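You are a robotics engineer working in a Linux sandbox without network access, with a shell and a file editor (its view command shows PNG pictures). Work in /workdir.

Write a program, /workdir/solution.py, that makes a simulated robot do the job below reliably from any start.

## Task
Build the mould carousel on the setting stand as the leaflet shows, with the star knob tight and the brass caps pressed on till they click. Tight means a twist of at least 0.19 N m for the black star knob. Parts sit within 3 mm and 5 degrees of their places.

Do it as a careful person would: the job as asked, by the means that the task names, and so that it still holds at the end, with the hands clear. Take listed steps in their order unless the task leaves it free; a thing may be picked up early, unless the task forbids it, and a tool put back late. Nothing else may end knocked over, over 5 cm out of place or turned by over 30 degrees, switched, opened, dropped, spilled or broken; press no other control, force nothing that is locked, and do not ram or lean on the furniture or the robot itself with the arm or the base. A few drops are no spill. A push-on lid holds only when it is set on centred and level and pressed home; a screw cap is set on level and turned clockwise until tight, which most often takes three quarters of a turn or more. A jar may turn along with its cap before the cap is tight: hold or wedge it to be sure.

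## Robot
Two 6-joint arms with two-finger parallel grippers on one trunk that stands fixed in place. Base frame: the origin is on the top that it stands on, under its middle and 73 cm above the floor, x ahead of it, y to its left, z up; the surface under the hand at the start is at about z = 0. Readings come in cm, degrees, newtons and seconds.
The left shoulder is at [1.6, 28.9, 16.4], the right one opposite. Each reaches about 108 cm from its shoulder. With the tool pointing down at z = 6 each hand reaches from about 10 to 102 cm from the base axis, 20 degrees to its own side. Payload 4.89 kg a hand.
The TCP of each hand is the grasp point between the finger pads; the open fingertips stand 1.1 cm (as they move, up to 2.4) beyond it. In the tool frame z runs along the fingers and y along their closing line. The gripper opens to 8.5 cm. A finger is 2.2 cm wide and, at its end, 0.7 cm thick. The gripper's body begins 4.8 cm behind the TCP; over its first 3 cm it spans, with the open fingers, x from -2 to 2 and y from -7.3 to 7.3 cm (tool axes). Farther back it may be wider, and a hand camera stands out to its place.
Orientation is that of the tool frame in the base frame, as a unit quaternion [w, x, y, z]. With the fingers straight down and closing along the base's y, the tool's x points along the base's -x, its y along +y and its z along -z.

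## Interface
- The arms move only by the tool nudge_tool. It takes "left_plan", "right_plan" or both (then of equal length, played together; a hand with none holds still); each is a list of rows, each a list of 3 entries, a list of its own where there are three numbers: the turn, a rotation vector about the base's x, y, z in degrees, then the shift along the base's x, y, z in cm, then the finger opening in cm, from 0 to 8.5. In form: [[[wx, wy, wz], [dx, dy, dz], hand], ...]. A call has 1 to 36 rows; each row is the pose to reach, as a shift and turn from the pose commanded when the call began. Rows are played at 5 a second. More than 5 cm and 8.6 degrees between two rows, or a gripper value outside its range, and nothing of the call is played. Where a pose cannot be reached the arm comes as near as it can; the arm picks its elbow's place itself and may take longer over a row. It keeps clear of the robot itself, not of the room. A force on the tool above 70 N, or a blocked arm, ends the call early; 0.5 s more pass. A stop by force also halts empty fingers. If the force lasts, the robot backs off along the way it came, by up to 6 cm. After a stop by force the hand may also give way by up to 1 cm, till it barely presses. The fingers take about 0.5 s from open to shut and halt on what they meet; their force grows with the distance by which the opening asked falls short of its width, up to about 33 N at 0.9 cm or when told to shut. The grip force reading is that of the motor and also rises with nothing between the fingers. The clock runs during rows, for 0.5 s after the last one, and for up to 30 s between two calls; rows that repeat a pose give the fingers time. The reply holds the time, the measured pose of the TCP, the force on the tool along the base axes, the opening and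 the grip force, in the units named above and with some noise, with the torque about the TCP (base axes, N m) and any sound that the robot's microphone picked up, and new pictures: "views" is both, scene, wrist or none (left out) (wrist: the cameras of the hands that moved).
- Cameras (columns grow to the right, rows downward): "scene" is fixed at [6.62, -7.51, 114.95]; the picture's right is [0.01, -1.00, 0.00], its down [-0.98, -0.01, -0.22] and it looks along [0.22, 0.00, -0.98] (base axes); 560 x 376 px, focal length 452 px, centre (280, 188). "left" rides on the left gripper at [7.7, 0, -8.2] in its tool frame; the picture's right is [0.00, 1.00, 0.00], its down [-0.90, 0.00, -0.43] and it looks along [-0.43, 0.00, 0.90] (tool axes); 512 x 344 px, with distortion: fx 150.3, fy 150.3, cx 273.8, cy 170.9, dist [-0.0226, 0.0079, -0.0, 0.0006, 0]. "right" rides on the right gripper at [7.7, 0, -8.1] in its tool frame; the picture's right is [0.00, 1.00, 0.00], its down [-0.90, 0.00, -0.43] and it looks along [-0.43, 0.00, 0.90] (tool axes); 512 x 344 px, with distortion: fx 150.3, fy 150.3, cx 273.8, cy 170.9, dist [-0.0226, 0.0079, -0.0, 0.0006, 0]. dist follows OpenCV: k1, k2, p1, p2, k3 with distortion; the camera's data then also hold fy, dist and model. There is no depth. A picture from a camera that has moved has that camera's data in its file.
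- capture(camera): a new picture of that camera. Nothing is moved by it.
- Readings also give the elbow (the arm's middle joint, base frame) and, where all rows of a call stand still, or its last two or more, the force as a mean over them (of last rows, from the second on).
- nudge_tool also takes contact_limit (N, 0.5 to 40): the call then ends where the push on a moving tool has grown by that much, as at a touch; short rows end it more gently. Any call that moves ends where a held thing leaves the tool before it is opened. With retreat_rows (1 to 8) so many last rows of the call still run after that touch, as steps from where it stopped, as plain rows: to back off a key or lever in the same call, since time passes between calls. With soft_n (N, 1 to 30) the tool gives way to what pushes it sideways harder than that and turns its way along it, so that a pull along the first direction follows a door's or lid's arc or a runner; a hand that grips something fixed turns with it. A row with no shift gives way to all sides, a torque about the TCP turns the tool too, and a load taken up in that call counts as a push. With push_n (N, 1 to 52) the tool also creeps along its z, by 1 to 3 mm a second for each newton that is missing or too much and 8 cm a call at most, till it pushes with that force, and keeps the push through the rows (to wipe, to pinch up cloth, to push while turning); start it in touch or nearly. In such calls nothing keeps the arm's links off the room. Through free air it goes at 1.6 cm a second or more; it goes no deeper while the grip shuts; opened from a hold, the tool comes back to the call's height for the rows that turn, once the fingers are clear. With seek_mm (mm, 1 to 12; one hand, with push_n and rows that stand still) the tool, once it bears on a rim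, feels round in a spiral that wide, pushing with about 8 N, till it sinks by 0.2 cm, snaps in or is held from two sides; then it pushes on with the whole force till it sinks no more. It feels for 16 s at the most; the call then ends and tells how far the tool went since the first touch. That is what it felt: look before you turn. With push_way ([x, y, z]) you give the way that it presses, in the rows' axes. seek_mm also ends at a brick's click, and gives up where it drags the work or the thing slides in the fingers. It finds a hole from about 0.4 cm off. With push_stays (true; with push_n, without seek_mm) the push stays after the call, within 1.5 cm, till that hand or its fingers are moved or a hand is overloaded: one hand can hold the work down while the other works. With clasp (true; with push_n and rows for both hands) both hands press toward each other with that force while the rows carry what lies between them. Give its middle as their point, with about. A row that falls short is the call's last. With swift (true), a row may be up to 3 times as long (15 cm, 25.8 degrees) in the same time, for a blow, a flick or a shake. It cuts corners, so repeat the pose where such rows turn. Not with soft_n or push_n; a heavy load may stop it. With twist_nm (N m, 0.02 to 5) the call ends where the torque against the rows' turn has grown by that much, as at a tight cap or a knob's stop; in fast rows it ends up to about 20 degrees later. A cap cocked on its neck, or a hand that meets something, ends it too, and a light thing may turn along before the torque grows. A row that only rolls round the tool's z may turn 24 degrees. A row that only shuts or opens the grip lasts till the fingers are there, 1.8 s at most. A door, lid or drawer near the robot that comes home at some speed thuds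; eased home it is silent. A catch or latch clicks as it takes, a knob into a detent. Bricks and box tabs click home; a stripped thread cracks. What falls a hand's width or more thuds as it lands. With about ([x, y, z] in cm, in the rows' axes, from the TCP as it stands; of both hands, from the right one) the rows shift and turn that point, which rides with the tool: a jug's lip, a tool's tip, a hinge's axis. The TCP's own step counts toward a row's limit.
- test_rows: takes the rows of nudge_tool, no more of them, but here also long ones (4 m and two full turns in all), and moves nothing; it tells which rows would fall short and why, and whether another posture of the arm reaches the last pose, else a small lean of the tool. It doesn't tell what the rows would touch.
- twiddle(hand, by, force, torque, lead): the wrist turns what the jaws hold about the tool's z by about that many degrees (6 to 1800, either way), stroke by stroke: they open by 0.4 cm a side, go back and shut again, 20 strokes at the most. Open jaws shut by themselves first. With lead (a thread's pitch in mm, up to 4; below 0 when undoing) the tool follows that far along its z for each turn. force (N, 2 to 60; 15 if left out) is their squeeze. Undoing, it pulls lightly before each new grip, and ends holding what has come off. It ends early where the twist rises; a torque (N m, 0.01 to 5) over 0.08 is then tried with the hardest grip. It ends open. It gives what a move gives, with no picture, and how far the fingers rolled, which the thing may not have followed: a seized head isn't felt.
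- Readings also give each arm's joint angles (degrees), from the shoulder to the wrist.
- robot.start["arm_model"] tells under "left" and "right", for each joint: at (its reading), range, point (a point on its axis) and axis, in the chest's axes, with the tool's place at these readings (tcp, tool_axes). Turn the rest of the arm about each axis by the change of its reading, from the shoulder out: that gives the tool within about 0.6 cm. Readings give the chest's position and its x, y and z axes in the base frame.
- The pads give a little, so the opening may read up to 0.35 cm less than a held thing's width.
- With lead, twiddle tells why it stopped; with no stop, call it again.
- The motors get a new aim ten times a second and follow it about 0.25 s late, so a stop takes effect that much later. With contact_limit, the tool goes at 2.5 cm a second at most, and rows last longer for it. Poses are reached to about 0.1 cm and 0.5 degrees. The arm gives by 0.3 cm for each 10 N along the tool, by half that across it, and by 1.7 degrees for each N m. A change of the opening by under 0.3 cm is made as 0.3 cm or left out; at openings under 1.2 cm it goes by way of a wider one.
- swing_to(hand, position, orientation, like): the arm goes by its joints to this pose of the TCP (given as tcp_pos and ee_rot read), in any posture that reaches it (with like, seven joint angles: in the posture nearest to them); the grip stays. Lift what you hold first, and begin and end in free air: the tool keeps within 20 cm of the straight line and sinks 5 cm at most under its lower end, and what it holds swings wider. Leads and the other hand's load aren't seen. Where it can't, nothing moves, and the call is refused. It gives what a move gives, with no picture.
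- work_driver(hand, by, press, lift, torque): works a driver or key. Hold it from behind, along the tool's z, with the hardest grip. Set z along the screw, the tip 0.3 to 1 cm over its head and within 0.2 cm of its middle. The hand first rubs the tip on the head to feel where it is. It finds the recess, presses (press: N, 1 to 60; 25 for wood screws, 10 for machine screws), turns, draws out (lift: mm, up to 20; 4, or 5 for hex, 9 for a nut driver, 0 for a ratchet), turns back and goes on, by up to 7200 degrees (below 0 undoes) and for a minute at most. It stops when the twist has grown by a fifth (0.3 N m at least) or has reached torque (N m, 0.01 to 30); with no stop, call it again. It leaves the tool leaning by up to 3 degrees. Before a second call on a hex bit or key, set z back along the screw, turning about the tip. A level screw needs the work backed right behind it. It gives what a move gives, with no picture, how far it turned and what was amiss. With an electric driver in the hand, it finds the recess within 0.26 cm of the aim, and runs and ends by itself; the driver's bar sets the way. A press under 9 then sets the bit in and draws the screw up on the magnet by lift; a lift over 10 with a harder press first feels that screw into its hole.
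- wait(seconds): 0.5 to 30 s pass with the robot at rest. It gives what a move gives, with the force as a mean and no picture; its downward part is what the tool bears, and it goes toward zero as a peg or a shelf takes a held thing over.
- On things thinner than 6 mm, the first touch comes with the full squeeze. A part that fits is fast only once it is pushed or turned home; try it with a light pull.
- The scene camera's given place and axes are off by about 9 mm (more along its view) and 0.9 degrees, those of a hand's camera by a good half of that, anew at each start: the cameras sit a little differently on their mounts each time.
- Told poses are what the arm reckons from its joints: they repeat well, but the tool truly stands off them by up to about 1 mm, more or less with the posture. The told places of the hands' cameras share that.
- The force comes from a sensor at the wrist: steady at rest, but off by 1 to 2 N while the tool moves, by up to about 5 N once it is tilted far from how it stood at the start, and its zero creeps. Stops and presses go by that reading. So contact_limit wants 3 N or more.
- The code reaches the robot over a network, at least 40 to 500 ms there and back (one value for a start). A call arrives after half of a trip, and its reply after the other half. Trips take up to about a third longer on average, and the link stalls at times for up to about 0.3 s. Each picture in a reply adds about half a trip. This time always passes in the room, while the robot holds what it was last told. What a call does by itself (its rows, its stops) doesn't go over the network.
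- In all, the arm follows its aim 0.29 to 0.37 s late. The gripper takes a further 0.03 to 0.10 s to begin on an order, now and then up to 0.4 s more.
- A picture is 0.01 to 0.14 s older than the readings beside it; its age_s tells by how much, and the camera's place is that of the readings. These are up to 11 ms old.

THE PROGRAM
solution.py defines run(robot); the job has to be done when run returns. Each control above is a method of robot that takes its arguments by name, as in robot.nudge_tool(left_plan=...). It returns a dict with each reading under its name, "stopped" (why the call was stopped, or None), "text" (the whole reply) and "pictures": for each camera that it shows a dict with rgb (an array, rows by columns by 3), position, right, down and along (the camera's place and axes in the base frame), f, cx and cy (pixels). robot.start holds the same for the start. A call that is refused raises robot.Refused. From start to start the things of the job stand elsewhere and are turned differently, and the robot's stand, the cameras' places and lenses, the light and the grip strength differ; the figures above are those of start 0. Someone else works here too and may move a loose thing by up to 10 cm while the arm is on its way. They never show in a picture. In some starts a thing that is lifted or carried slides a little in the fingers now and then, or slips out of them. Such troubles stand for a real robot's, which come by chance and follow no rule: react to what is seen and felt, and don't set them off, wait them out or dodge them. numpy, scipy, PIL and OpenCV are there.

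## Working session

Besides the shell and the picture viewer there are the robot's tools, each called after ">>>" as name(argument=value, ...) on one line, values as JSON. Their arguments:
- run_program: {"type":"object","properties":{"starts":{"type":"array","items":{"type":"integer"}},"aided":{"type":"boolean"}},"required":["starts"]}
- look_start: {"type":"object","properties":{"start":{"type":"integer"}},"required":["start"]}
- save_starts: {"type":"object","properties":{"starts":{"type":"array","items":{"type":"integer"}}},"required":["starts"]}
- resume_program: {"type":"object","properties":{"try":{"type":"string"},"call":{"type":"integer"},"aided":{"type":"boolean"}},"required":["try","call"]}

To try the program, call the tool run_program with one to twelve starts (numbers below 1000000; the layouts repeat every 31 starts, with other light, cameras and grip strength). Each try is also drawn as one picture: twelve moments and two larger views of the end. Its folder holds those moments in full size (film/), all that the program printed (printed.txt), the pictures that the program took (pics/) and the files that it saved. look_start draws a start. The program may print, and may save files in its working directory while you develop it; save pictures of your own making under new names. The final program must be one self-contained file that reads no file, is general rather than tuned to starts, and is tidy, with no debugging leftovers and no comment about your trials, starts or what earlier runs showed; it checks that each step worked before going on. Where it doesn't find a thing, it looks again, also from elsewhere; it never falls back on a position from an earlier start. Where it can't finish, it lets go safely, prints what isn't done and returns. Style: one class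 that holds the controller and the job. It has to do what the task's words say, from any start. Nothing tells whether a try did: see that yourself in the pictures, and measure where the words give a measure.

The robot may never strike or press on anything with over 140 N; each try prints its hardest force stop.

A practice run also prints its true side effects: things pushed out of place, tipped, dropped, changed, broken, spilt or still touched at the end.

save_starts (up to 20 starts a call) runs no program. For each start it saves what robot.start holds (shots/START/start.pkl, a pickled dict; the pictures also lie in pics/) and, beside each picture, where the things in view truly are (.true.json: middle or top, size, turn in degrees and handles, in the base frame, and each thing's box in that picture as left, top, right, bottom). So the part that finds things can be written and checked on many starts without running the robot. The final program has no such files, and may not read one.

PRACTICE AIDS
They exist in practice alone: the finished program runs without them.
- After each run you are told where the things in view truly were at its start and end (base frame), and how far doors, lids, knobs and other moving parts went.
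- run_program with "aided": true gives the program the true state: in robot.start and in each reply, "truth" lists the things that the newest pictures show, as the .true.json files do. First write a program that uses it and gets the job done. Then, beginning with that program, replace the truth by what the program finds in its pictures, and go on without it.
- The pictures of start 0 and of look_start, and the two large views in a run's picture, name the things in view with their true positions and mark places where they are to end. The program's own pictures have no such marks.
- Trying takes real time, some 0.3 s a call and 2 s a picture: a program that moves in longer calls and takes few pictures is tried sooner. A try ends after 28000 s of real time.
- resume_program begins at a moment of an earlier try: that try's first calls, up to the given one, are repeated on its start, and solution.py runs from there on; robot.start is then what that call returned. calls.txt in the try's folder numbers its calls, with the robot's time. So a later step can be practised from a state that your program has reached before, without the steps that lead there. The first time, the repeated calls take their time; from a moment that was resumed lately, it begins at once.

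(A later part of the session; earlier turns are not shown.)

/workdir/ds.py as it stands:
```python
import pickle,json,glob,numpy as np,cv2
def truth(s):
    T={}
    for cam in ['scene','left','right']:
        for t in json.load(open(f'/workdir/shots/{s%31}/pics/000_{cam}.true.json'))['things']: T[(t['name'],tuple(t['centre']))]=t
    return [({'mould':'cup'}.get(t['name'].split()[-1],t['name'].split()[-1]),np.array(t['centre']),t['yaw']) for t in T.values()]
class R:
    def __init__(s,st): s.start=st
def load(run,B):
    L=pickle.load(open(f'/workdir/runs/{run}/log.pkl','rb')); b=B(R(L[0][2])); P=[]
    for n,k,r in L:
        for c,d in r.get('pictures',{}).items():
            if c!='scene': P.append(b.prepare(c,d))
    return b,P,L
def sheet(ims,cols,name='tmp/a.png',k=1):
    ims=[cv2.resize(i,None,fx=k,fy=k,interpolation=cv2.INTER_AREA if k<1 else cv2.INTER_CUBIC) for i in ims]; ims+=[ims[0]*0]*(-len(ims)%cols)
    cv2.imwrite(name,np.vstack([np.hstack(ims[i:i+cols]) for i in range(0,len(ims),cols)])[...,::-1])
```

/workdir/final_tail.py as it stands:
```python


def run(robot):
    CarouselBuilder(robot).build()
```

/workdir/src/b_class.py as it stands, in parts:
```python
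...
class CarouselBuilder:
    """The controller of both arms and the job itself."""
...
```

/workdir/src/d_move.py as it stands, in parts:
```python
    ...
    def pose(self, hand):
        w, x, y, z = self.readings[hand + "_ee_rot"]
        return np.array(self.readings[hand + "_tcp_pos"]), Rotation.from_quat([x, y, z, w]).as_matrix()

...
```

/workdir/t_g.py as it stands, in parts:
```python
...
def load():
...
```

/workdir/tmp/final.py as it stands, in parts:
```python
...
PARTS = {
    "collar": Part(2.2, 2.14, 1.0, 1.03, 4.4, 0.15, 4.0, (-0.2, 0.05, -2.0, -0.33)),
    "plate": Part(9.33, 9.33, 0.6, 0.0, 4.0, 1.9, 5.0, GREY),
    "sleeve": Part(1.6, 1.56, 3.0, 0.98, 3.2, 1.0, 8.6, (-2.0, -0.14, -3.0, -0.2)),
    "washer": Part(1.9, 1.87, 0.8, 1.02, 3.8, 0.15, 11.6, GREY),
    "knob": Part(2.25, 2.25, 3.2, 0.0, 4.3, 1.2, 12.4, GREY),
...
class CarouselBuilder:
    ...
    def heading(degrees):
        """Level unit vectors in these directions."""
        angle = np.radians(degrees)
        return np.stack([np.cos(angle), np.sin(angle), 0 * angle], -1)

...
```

View /workdir/tmp/a.png

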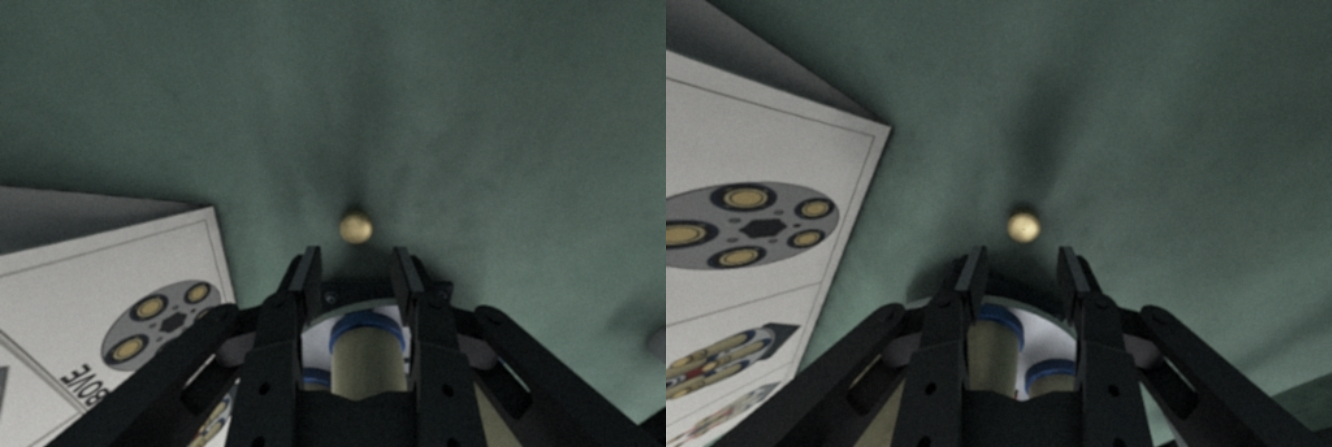

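```bash
cd /workdir && cat > tmp/q.py <<'E'
import sys; sys.path.insert(0,'/workdir')
from dv import *
import glob,os
# over all logged poses: fitted-part/spindle surface points in the tool frame behind 7.8 cm, nearest to the axis
rows=[]
for run in sorted(glob.glob('runs/0[123]*')):
    if not os.path.exists(run+'/log.pkl') or int(run[5:8])<16: continue
    try: LL=pickle.load(open(run+'/log.pkl','rb'))
    except Exception: continue
    P=None;c=0;b=S.CarouselBuilder(R(LL[0][2]))
    for n,k,r in LL:
        if n=='step':
            try: st=pickle.load(open(f'{run}/state{k[0]}.pkl','rb'))
            except Exception: P=None; continue
            P=[np.zeros((0,3))]; ring=b.heading(np.arange(0,360,15.))
            for t in st['fitted']:
                p=S.PARTS[t.kind]
                if t.kind in('cap','cup','knob'): P.append(t.place+p.height*S.UP+p.top*ring*(.85 if t.kind=='knob' else 1))
                if t.kind=='plate': P.append(t.place+7*S.UP+6.6*b.heading(t.yaw+S.FIFTHS))
            P=np.vstack(P)
        elif n not in('note','start'):
            c+=1
            if n=='capture' or P is None or not len(P): continue
            h='left' if 'left_plan' in k else 'right'; b.readings=r; tcp,ax=b.pose(h); Q=(P-tcp)@ax; Q=Q[Q[:,2]<-7.8]
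            if len(Q):
                q=Q[np.hypot(Q[:,0],Q[:,1]).argmin()]
                if np.hypot(*q[:2])<5.9: rows.append((np.hypot(*q[:2]),run[5:],c,q,bool(r['stopped']),'contact_limit' in k))
for r in sorted(rows,key=lambda r:r[0]):
    if r[-1]: print(f'{r[0]:.2f}',*r[1:-1])
E
python3 tmp/q.py | head -30
```

```text
3.75 023_start28 505 [ -3.05  -2.19 -34.31] False
4.26 021_start19 783 [-3.62  2.24 -8.33] False
4.42 023_start26 301 [-4.42  0.07 -7.81] False
4.57 032_start117 357 [-4.39 -1.28 -7.8 ] False
4.58 025_start66 330 [-4.55  0.55 -7.88] True
4.59 025_start69 229 [-3.42  3.05 -7.84] False
4.59 016_start44 296 [-3.78 -2.61 -7.8 ] False
4.61 016_start1 308 [-3.25 -3.27 -7.83] False
4.62 021_start16 402 [ 3.4   3.12 -7.82] False
4.62 030_start116 274 [-3.55 -2.96 -7.8 ] False
4.62 023_start46 274 [-4.1   2.13 -7.8 ] True
4.63 023_start54 304 [-4.34  1.59 -7.86] False
4.63 021_start23 371 [-3.92  2.45 -7.81] False
4.64 016_start8 282 [ 3.53 -3.01 -7.8 ] False
4.64 025_start70 281 [-4.64 -0.04 -7.8 ] True
4.66 028_start72 240 [ 3.34  3.25 -7.85] False
4.66 028_start98 265 [-3.45  3.14 -7.82] False
4.67 030_start107 248 [-3.41  3.18 -7.82] False
4.67 032_start104 371 [ 3.63  2.94 -7.83] False
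4.69 028_start74 275 [ 3.48  3.14 -7.83] False
4.69 020_start10 211 [ 3.21 -3.42 -9.39] False
4.71 025_start83 383 [ 3.25  3.4  -7.82] False
4.71 032_start100 231 [-3.48  3.17 -7.84] False
4.71 030_start89 338 [-4.16  2.21 -7.81] False
4.72 023_start29 347 [ 3.46  3.2  -7.81] True
4.72 028_start72 259 [-3.62 -3.02 -7.8 ] False
4.72 016_start3 241 [ 3.48  3.2  -7.82] False
4.73 016_start3 278 [-4.72  0.15 -7.83] False
4.73 028_start81 305 [ 3.34  3.35 -7.84] False
4.75 032_start95 251 [ 3.42  3.29 -7.81] True
```

```bash
cd /workdir && ls && cat mk.sh mkfinal.sh && tail -20 solution.py && wc -l src/*.py && awk 'length>120' src/*.py | head
```

```text
__pycache__
ba.py
base.py
dev1.py
dev2.py
dev3.py
dev4.py
dev5.py
dev6.py
dev_tail.py
ds.py
dv.py
e1.py
e2.py
e3.py
ed.py
fake.py
final_tail.py
geo.py
kin.py
lg.py
mk.sh
mkfinal.sh
old_solution.py
pics
pv.py
runs
shots
sm.py
solution.py
src
src_v1
src_v2
start0
t_aim.py
t_aim2.py
t_ba.py
t_ba2.py
t_cl.py
t_cl2.py
t_col.py
t_det.py
t_drop.py
t_feas.py
t_g.py
t_gap.py
t_hv.py
t_knob.py
t_lean.py
t_lie.py
t_mv.py
t_ov.py
t_pl.py
t_q.py
t_q2.py
t_r13.py
t_r13b.py
t_reg.py
t_room.py
t_self.py
t_self2.py
t_self3.py
t_shape.py
t_why.py
t_world.py
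t_x.py
tmp
why.py
x1.py
#!/bin/bash
cat src/*.py "$@" > solution.py
#!/bin/bash
cat src/*.py final_tail.py | grep -v '^ *self\.note(' > ${1:-solution.py}
def run(robot):
    import traceback
    robot = _Log(robot)
    try: Dev(robot).build()
    except Exception: print(traceback.format_exc()[-600:])
    finally: robot.save()
RESUME = None
LAST = 20
RATE, LO, HI = 0.0, 0.15, 0.95

class _Log:
    def __init__(s, robot):
        s._r = robot; s.start = robot.start; s.Refused = robot.Refused; s.log = [('start', {}, robot.start)]
    def __getattr__(s, n):
        f = getattr(s._r, n)
        def call(**k):
            r = f(**k); s.log.append((n, k, r)); return r
        return call
    def save(s):
        import pickle; pickle.dump(s.log, open('log.pkl', 'wb'))
    85 src/a_head.py
    28 src/b_class.py
   132 src/c_kin.py
   290 src/d_move.py
    96 src/e_pic.py
   297 src/f_see.py
   267 src/g_world.py
   304 src/h_pick.py
   332 src/i_fit.py
  1831 total
        self.note("examined", kind, thing.place, thing.yaw, thing.tilt, agreeing, len(pictures), np.array([self.likeness(pictures, seen) for seen in fits]))
        self.note("shove", thing.kind, self.middle(thing), plan.cost, plan.hand, self.middle(plan.thing), plan.sweep, plan.back)
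```

```bash
cd /workdir && ./mk.sh dev1.py dev_tail.py && python3 -c "import ast;ast.parse(open('solution.py').read())" && cat src/a_head.py src/b_class.py src/i_fit.py
```

```text
"""Builds the mould carousel on its setting stand with two arms and their wrist cameras.

Lengths are in cm, forces in N and angles in degrees (joint angles in radians).
Positions are in the base frame unless a name says otherwise.
"""
from collections import Counter, namedtuple
from contextlib import suppress
from functools import cache
from types import SimpleNamespace

import cv2
import numpy as np
from scipy import ndimage
from scipy.optimize import least_squares
from scipy.sparse.csgraph import shortest_path
from scipy.spatial import cKDTree
from scipy.spatial.transform import Rotation

UP, RADIUS = np.array([0.0, 0.0, 1.0]), np.array([0.0, 0.0, 0.0, 1.0])
HANDS = ("left", "right")

# The arms. The left one is the mirror image of the right one.
MIRROR = {"left": np.array([1.0, -1.0, 1.0]), "right": np.ones(3)}
SHOULDER = np.array([6.0, -42.0, 16.4])
UPPER_ARM, FOREARM, WRIST_OFFSET, WRIST_LINK, TOOL_LENGTH = 42.5, 39.2, 13.4, 10.0, 24.2
JOINT_RANGE = np.radians([[-168.5, 168.5], [-85, 105], [18, 157], [-55, 265], [20, 160], [-172, 172]])
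JOINT_LEVERS = np.array([20, 20, 20, 10, 10, 5])
PARKED = np.radians([0, -22, 42, 20, 90, 0])
LENS = np.array([7.7, 0.0, -8.2])
PALM = 4.8
MAST = np.array([[0, 0, 3, 5.5], [0, 0, 9, 5.5], [5, 0, 13, 4.5], [-2, 0, 16, 5], [-5, 0, 26, 5],
                 [-7, 0, 35, 5], [-9, 0, 44, 5], [-11, 0, 53, 5], [-13, 0, 62, 5], [-14, 0, 71, 6],
                 [-13, 0, 84, 13]], float)

# Least gaps that planned poses keep, and the further gap kept on the way.
WALL_MARGIN, THING_MARGIN, ROBOT_MARGIN, ELBOW_MARGIN, FOREARM_MARGIN = 0.9, 0.15, 3.0, 1.4, 1.2
TRAVEL_MARGIN = 1.6
# The robot refuses to bring a hand near an arm's foot, base, shoulder and upper arm. The gap that it
# wants is the sum of one for that link and one for the fingers, the gripper's body or the camera.
LINK_GAPS, HAND_GAPS = np.repeat([4.7, 2.9, 0.5, 4.1], [1, 3, 3, 11]), np.repeat([0, 1.5, -2.0], [36, 2, 2])
UNSURVEYED_HEIGHT = 27.0
LEAFLET_WIDTH, LEAFLET_LENGTH, LEAFLET_SLOPE = 42.0, 31.0, 60.0

# Views that cover the table: hand, x, distance from the side wall (None: by the right arm's foot), yaw.
SURVEY_VIEWS = [("right", 22, 20, -90), ("right", 42, 18, 0), ("right", 58, 20, -30), ("right", 35, 42, 90),
                ("right", 22, 45, 170), ("left", 50, 88, 0), ("left", 30, 85, 90), ("left", 25, 60, 180),
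                ("left", 45, 55, -60), ("left", 25, None, -140)]

# The parts: radius at the foot and at the top, height, radius of the bore, width between the pads,
# height of the fingertips over the foot when held, height of the foot when fitted, and colour.
# A colour is a range of greenness and one of blueness, both as log ratios against the table's tint.
Part = namedtuple("Part", "foot top height bore width hold seat colour")
GREY, GLARE = (-0.25, -0.055, -0.17, 0.17), 240
PARTS = {
    "collar": Part(2.2, 2.14, 1.0, 1.03, 4.4, 0.15, 4.0, (-0.2, 0.05, -2.0, -0.33)),
    "plate": Part(9.33, 9.33, 0.6, 0.0, 4.0, 1.9, 5.0, GREY),
    "sleeve": Part(1.6, 1.56, 3.0, 0.98, 3.2, 1.0, 8.6, (-2.0, -0.14, -3.0, -0.2)),
    "washer": Part(1.9, 1.87, 0.8, 1.02, 3.8, 0.15, 11.6, GREY),
    "knob": Part(2.25, 2.25, 3.2, 0.0, 4.3, 1.2, 12.4, GREY),
    "ring": Part(2.6, 2.55, 0.9, 0.4, 5.2, 0.15, 5.6, (-0.4, 0.05, 0.2, 2.0)),
    "cup": Part(2.3, 1.86, 4.6, 0.38, 4.1, 2.2, 6.5, (-0.11, 0.06, -0.45, -0.12)),
    "cap": Part(1.3, 1.23, 1.4, 0.0, 2.6, 0.25, 11.1, (-0.11, 0.09, -0.7, -0.13)),
    "stand": Part(9.2, 6.5, 0.65, 0.0, 0.0, 0.0, 0.0, GREY),
}
COUNTS = {"collar": 1, "plate": 1, "sleeve": 1, "washer": 1, "knob": 1, "ring": 5, "cup": 5, "cap": 5}
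# The leaflet's steps: a part and the number of its pin on the plate, or None for the spindle.
STEPS = [(kind, pin if count > 1 else None) for kind, count in COUNTS.items() for pin in range(count)]

# How a fallen part may lie. For each tilt: the height of its foot's middle, and of the fingertips that take it.
FALLEN = {"sleeve": {90: (1.6, 0.3)}, "cup": {95.5: (2.29, 0.8), 180: (4.6, 2.2)},
          "cap": {90: (1.3, 0.15), 180: (1.4, 0.25)}, "knob": {90: (2.0, 0.6), 180: (3.2, 0.2)}}
HUB_RADIUS, HUB_HEIGHT = 2.0, 3.6
PIN_CIRCLE, PIN_RADIUS, PIN_HEIGHT = 6.6, 0.3, 7.0
INDEX_CIRCLE, INDEX_TOP = 3.5, 6.1
DISC_RADIUS, DISC_TOP, SPINDLE_RADIUS, SPINDLE_TOP, STUD_RADIUS, STUD_TOP = 4.46, 4.0, 0.9, 11.9, 0.4, 13.15
KNOB_DIP, KNOB_RIM, KNOB_UNDERSIDE, KNOB_HUB, CAP_RIM, CAP_SOCKET = 0.38, 2.98, 1.8, 1.3, 1.26, 0.39
FINGER_HALF_WIDTH, FINGER_GAP = 1.1, 0.8
CLEAR_RADIUS, HOVER = 13.5, 2.5
THREAD_PITCH, KNOB_TWIST = 0.125, 0.28
PITCHES, TURNING_PITCHES = (0, -15, 15, -30, 30, -45, 45), np.arange(-40, 71, 5)
FIFTHS = np.arange(5) * 72.0

# An outline's points lie on the top edge, the bottom edge, a mark on either face (such as a bore), or a flank.
TOP_EDGE, BOTTOM_EDGE, MARK, UNDER_MARK, FLANK = range(5)


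class Setback(Exception):
    """A step did not work; the message says what was seen or felt."""


class CarouselBuilder:
    """The controller of both arms and the job itself."""

    def __init__(self, robot):
        self.robot = robot
        self.readings = robot.start
        self.random = np.random.default_rng(0)
        self.opening = {hand: 8.5 for hand in HANDS}
        self.mount = {camera: np.zeros(6) for camera in HANDS}
        self.table_tint = {}
        self.back_wall = self.side_wall = None
        self.leaflet = self.clutter = self.stand = None
        self.unseen = self.unseen_origin = self.fixtures = None
        self.overlooked = set()
        self.spindle = {}
        self.last_seen = self.trying = None
        self.failed_poses, self.blocked_spots = [], []
        self.leeway = 0.0
        self.loose = []
        self.fitted = []
        self.held = None
        self.clicked = False
        self.twist_zero = 0.0

    # ------------------------------------------------------------------ fitting

    def seat(self, hand, kind, pin):
        """Where a part's foot belongs, as this arm reckons places."""
        place = self.spindle[hand] + PARTS[kind].seat * UP
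        return place if pin is None else place + PIN_CIRCLE * self.heading(self.plate().yaw + FIFTHS[pin])

    def plate(self):
        """The plate once it is fitted, else None."""
        return next((thing for thing in self.fitted if thing.kind == "plate"), None)

    def best_seating(self, hand, kind, pin, offset, own_axes):
        """Cost, TCP and tool axes of the best way to hold a part as low on its seat as the palm allows."""
        yaws = self.stand.index + 36 + FIFTHS if kind == "plate" else np.arange(0, 360, 7.5)
        axes = self.turn(yaws[:, None] * UP) @ own_axes.T
        tcp = self.seat(hand, kind, pin) - axes @ offset
        if pin is None:
            tcp[:, 2] = np.maximum(tcp[:, 2], STUD_TOP + 0.4 - PALM)
        above = self.entry(kind) + HOVER - PARTS[kind].seat
        under = [thing for thing in self.fitted if kind == "cap" and thing.kind == "cup" and thing.pin == pin]
        cost = self.rate(hand, tcp, axes, PARTS[kind].width + 1.2, np.linspace(0.4 * UP, above * UP, 4), under)
        return cost.min(), tcp[cost.argmin()], axes[cost.argmin()]

    @staticmethod
    def entry(kind):
        """The height of the tip that a part is slid over."""
        return PARTS["plate"].seat + PIN_HEIGHT if COUNTS[kind] > 1 else STUD_TOP

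    def fetch(self, kind, pin):
        """Takes a part from straight above, by a hand that can fit it; moves or rights it first if need be."""
        upright = self.tool(0.0)
        fitters = {hand: self.best_seating(hand, kind, pin, self.grip_point(kind, upright), upright.T)[0]
                   for hand in HANDS}
        if np.isinf(min(fitters.values())):
            raise Setback(f"neither hand has room to fit the {kind}")
        for _ in range(7):
            self.settle_doubts()
            ways = []
            for thing in self.loose:
                for hand in HANDS if thing.kind == kind and thing.votes > 0 and not thing.doubtful else ():
                    extra = 0.5 * self.parked(hand)
                    direct = np.inf if thing.tilt else self.best_grip(hand, thing, False).cost + fitters[hand]
                    ways.append((direct + extra, hand, thing, False))
                    if direct > 7:
                        ways.append((self.best_grip(hand, thing, True).cost + 8 + extra, hand, thing, True))
            if not ways:
                raise Setback(f"no loose {kind} is to be seen")
            cost, hand, thing, leaning = min(ways, key=lambda way: way[0])
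            if np.isinf(cost):
                self.make_room(thing)
                continue
            self.take(hand, thing, leaning)
            if not leaning:
                return
            self.set_aside(min(fitters, key=fitters.get))
        raise Setback(f"the {kind} could not be taken from above")

    def make_room(self, thing):
        """Looks closer at what hems a part in, then plans nearer to the robot's links, at last pushes the part out."""
        for picture in () if self.overhung(thing) else self.circle(self.looker(thing.place), thing.place, STUD_TOP + 6):
            self.carve(picture)
            self.notice(picture, [thing.kind])
        if not any(thing is other for other in self.loose):
            return
        for leeway in (0.0, 0.8, 1.6):
            self.leeway = leeway
            if any(np.isfinite(self.best_grip(hand, thing, True).cost) for hand in HANDS):
                return
        self.shove(thing)

    def carry(self, pin):
        """Carries the held part over its seat, with the hand turned as suits the seat."""
        hand, kind = self.held.hand, self.held.thing.kind
        cost, _, axes = self.best_seating(hand, kind, pin, self.held.offset, self.held.axes)
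        if np.isinf(cost):
            raise Setback(f"no room to fit the {kind}")
        self.held.seating, self.clicked = axes, False
        self.hover(pin)

    def hover(self, pin):
        hand, kind, axes = self.held.hand, self.held.thing.kind, self.held.seating
        over = self.seat(hand, kind, pin) * [1, 1, 0] + (self.entry(kind) + HOVER) * UP
        self.travel(hand, over - axes @ self.held.offset, axes)
        self.twist_zero = self.slide(hand, (0, 0, 0), rest=2)[hand + "_torque"][2]

    def fasten(self, pin):
        """Makes the held part fast on its seat, if it is of such a kind, and lets go of it."""
        hand, kind = self.held.hand, self.held.thing.kind
        if kind == "knob":
            self.screw_knob()
        if kind == "cap":
            self.press_cap()
            self.centre_plate(pin)
        thing = self.let_go(self.entry(kind) + HOVER - self.foot()[2])
        if kind == "plate":
            thing.yaw -= (thing.yaw - self.stand.index) % 72 - 36
        thing.place, thing.pin = self.seat(hand, kind, pin), pin
        self.fitted.append(thing)
        self.note("seen", kind, self.take_picture(hand).camera)

    def aim(self, pin):
        """Looks where the held part's seat is, since the plate has play."""
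        hand, kind, picture = self.held.hand, self.held.thing.kind, self.check_hold()
        if pin is None:
            return self.seat(hand, kind, pin)
        place, yaw = self.fit_resting(
            [picture], "carousel", self.seat(hand, "plate", None), self.plate().yaw, 0.25, 4.5)
        self.note("aim", place - self.spindle[hand], (yaw - self.plate().yaw + 180) % 360 - 180)
        place += PIN_CIRCLE * self.heading(yaw + FIFTHS[pin]) - self.held.aside * self.pose(hand)[1][:, 1]
        return np.append(place[:2], PARTS[kind].seat)

    def slide_on(self, pin):
        """Lowers the held part over its pin or the spindle as far as it goes, feeling for the way if need be."""
        hand, kind, axes = self.held.hand, self.held.thing.kind, self.held.seating
        for width in (4, 7):
            seat = self.aim(pin)
            lowest = max(seat[2], self.entry(kind) + 0.4 - PALM - self.held.offset[2])
            home = {"knob": STUD_TOP + 0.15, "cap": seat[2] + 0.4}.get(kind, lowest + 0.2)
            self.go(hand, seat * [1, 1, 0] + (self.entry(kind) + 0.8) * UP - axes @ self.held.offset, axes, 0.04)
            for force in (5, 10):
                if self.foot()[2] > home:
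                    self.lower(hand, self.foot()[2] - max(lowest - 0.1, home - 0.35), force)
                    self.note("down", self.foot() - seat)
            for attempt in range(6):
                before = self.foot()[2]
                if before > home or kind == "knob":
                    self.push(hand, 9, seek_mm=width)
                    self.note("seek", self.foot() - seat)
                if kind == "plate" and home < self.foot()[2] < INDEX_TOP + 0.3:
                    self.feel_for_index(home)
                if not self.gripping(hand, kind):
                    raise Setback(f"the {kind} has left the fingers")
                if self.foot()[2] < home:
                    return
                if self.foot()[2] > self.entry(kind) - 0.3 or (attempt and self.foot()[2] > before - 0.25):
                    break
            self.slide(hand, (self.entry(kind) + HOVER - self.foot()[2]) * UP, step=1.0, contact_limit=20)
        raise Setback(f"the {kind} does not slide on")

    def feel_for_index(self, home):
        """Turns the plate to and fro on the red pin till one of its holes drops over it."""
        for turn in (4, -8, 13, -18):
            rows = [(share * turn * UP, (0, 0, 0)) for share in np.linspace(0, 1, 2 * abs(turn) + 1)[1:]]
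            self.play(self.held.hand, rows, push_n=5, twist_nm=0.15)
            self.note("index", self.foot())
            if self.foot()[2] < INDEX_TOP - 0.7:
                self.push(self.held.hand, 7)
            if self.foot()[2] < home:
                return

    def free_roll(self, hand, way):
        """How far the wrist can roll this way (1 is anticlockwise), in whole sixths of a turn."""
        tcp, axes = self.pose(hand)
        rolled = self.turn(way * np.arange(15, 241, 15.0)[:, None] * UP) @ axes
        joints = self.joints_for(hand, np.tile(tcp, (len(rolled), 1)), rolled)
        free = (self.clearance(hand, joints, PARTS["knob"].width + 1.4) > 0) & (np.abs(joints[:, 5]) < 2.6)
        return 60 * (np.logical_and.accumulate(free).sum() // 4)

    def screw_knob(self):
        """Runs the knob down its thread stroke by stroke, then tightens it in small steps."""
        hand, width = self.held.hand, PARTS["knob"].width
        start, turned = self.foot()[2], 0
        while True:
            if turned > 360 * 12:
                raise Setback("the knob does not come tight")
            stroke = self.free_roll(hand, -1)
            if stroke:
                rows = [(-angle * UP, (0, 0, 0)) for angle in np.arange(7.5, stroke + 1, 7.5)]
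                before = self.pose(hand)[1]
                if self.play(hand, rows, push_n=5, twist_nm=0.11)["stopped"]:
                    if self.tighten_knob():
                        self.note("tight", turned, start, self.foot())
                        return
                    stroke = -self.turn_between(before, self.pose(hand)[1])[2] % 360
                turned += stroke
                self.note("stroke", turned, self.foot(), self.readings[hand + "_torque"][2])
            if not self.gripping(hand, "knob"):
                raise Setback("the knob has left the fingers")
            foot = max(min(start, STUD_TOP) - THREAD_PITCH * turned / 360, PARTS["knob"].seat)
            self.set_fingers(hand, width + 1.4)
            back = self.free_roll(hand, 1)
            axes = self.tool(self.yaw_of(self.pose(hand)[1]) + back)
            if back:
                self.play(hand, [(angle * UP, (0, 0, 0)) for angle in np.arange(20, back + 1, 20.0)])
            self.held.offset = self.grip_point("knob", axes)
            self.go(hand, self.spindle[hand] + foot * UP - axes @ self.held.offset, axes, 0.05)
            self.set_fingers(hand, width - 1.3)

    def tighten_knob(self):
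        """Turns on in small steps while the knob resists; tells whether the twist was reached."""
        hand = self.held.hand
        for _ in range(10):
            twist = self.slide(hand, (0, 0, 0), rest=3)[hand + "_torque"][2] - self.twist_zero
            self.note("twist", twist)
            if twist > KNOB_TWIST:
                return True
            self.slide(hand, (0, 0, 0), -3 * UP)
        return False

    def press_cap(self):
        """Presses the held cap till it clicks, or till it withstands a light pull."""
        for force in (24, 34):
            self.push(self.held.hand, force)
            self.note("press", self.foot(), self.clicked)
            if self.clicked:
                return
        if not self.holds_fast():
            raise Setback("the cap does not click")

    def centre_plate(self, pin):
        """Turns the plate, by the cap in the fingers, to the middle of its play on the red pin."""
        hand, along = self.held.hand, self.heading(self.plate().yaw + FIFTHS[pin] + 90)
        self.push(hand, 3)
        for _ in range(3):
            off = (self.seat(hand, "cap", pin) - self.foot()) @ along
            self.note("centre", off)
            if abs(off) < 0.06 or self.slide(hand, off * along, contact_limit=8)["stopped"]:
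                return

    def holds_fast(self):
        """Tries the held part with a light pull, which takes it off its seat if it is loose."""
        hand, rise = self.held.hand, self.entry(self.held.thing.kind) + HOVER - self.foot()[2]
        self.slide(hand, 0.1 * UP, rest=2)
        return rise > 1 and bool(self.slide(hand, rise * UP, step=0.2, contact_limit=6)["stopped"])

    def clear_stand(self):
        """Moves away the parts that the plate would overhang."""
        for _ in range(12):
            self.settle_doubts()
            near = [thing for thing in self.loose if thing.kind != "plate" and thing.votes > 0 and not thing.doubtful
                    and np.linalg.norm(thing.place - self.stand.place) < CLEAR_RADIUS]
            ways = [(self.best_grip(hand, thing, True).cost + 1.5 * self.parked(hand), hand, thing)
                    for thing in near for hand in HANDS]
            if not ways:
                return
            cost, hand, thing = min(ways, key=lambda way: way[0])
            if np.isinf(cost):
                self.make_room(thing)
                continue
            self.take(hand, thing, True)
            self.set_aside(min(HANDS, key=lambda one: np.linalg.norm(self.stand.place - SHOULDER * MIRROR[one])
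                               - 10 * (one == hand)))

    # ------------------------------------------------------------------ the job

    def find_on_seat(self, pin):
        """Tells whether the part that left the fingers has slid onto its seat, and if so takes hold of it again."""
        hand, kind, axes = self.held.hand, self.held.thing.kind, self.held.seating
        part, seat = PARTS[kind], self.seat(hand, kind, pin)
        self.held.offset = self.grip_point(kind, axes)
        self.hover(pin)
        if kind == "collar":
            picture = self.take_picture(hand)
            face = self.project(picture, self.face(SimpleNamespace(kind=kind, place=seat, yaw=0.0, tilt=0)))
            return self.sample(self.coloured(picture, kind), face).mean() > 0.7
        if not self.lower(hand, self.foot()[2] - seat[2] - {"knob": 0.6}.get(kind, 0.1)):
            self.set_fingers(hand, part.width - 1.3)
            if self.gripping(hand, kind):
                return True
            self.set_fingers(hand, part.width + 1.2)
        self.slide(hand, (self.entry(kind) + HOVER - self.foot()[2]) * UP, step=2.0)
        return False

    def recover(self, kind, pin):
        """After a setback: puts down what is held or looks for what is lost; tells whether it is on its seat."""
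        if self.trying is not None:
            self.failed_poses.append(self.trying)
            self.trying = None
        had_hold = self.held is not None
        if had_hold:
            hand, kind, self.last_seen = self.held.hand, self.held.thing.kind, self.foot()
            near_seat = self.held.seating is not None and np.linalg.norm(
                (self.foot() - self.seat(hand, kind, pin))[:2]) < 6
            if self.gripping(hand, kind):
                if near_seat and self.holds_fast():
                    return True
                self.set_aside(hand)
                return False
            self.set_fingers(hand, PARTS[kind].width + 1.2)
            if near_seat and self.find_on_seat(pin):
                return True
            self.held = None
        if had_hold or self.missing(kind) > 0:
            self.search(kind, self.stand.place if self.last_seen is None else self.last_seen)
        return False

    def step(self, kind, pin):
        """Fits one part, trying anew after each setback."""
        setback, self.leeway = None, 0.0
        for _ in range(10):
            try:
                if not (setback and self.recover(kind, pin)):
                    if kind == "plate":
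                        self.clear_stand()
                    self.fetch(kind, pin)
                    self.carry(pin)
                    self.slide_on(pin)
                self.fasten(pin)
                return
            except Setback as error:
                self.note("SETBACK", str(error))
                setback = error
        raise setback

    def put_down(self):
        """Lets go safely of what is still held: on its pin, on a free spot, or on what is right under it."""
        hand, kind = self.held.hand, self.held.thing.kind
        threaded = self.held.seating is not None and self.foot()[2] < self.entry(kind) + 0.2
        if self.gripping(hand, kind) and not threaded:
            with suppress(Setback):
                return self.set_aside(hand)
            self.lower(hand, self.foot()[2])
        self.let_go(self.rise(kind) + 4)

    def build(self):
        """Does the job, leaves the hands clear and tells how far it got."""
        try:
            self.survey()
            for kind, pin in STEPS:
                self.step(kind, pin)
            print("The carousel is built: the knob is tight and all five caps are pressed on.")
        except Setback as error:
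            undone = Counter(kind for kind, _ in STEPS[len(self.fitted):])
            print(f"Stopped: {error}. Not fitted:", ", ".join(f"{count} x {kind}" for kind, count in undone.items()))
        finally:
            if self.held is not None:
                with suppress(Setback):
                    self.put_down()
            for hand in HANDS:
                with suppress(Setback):
                    self.park(hand)
```

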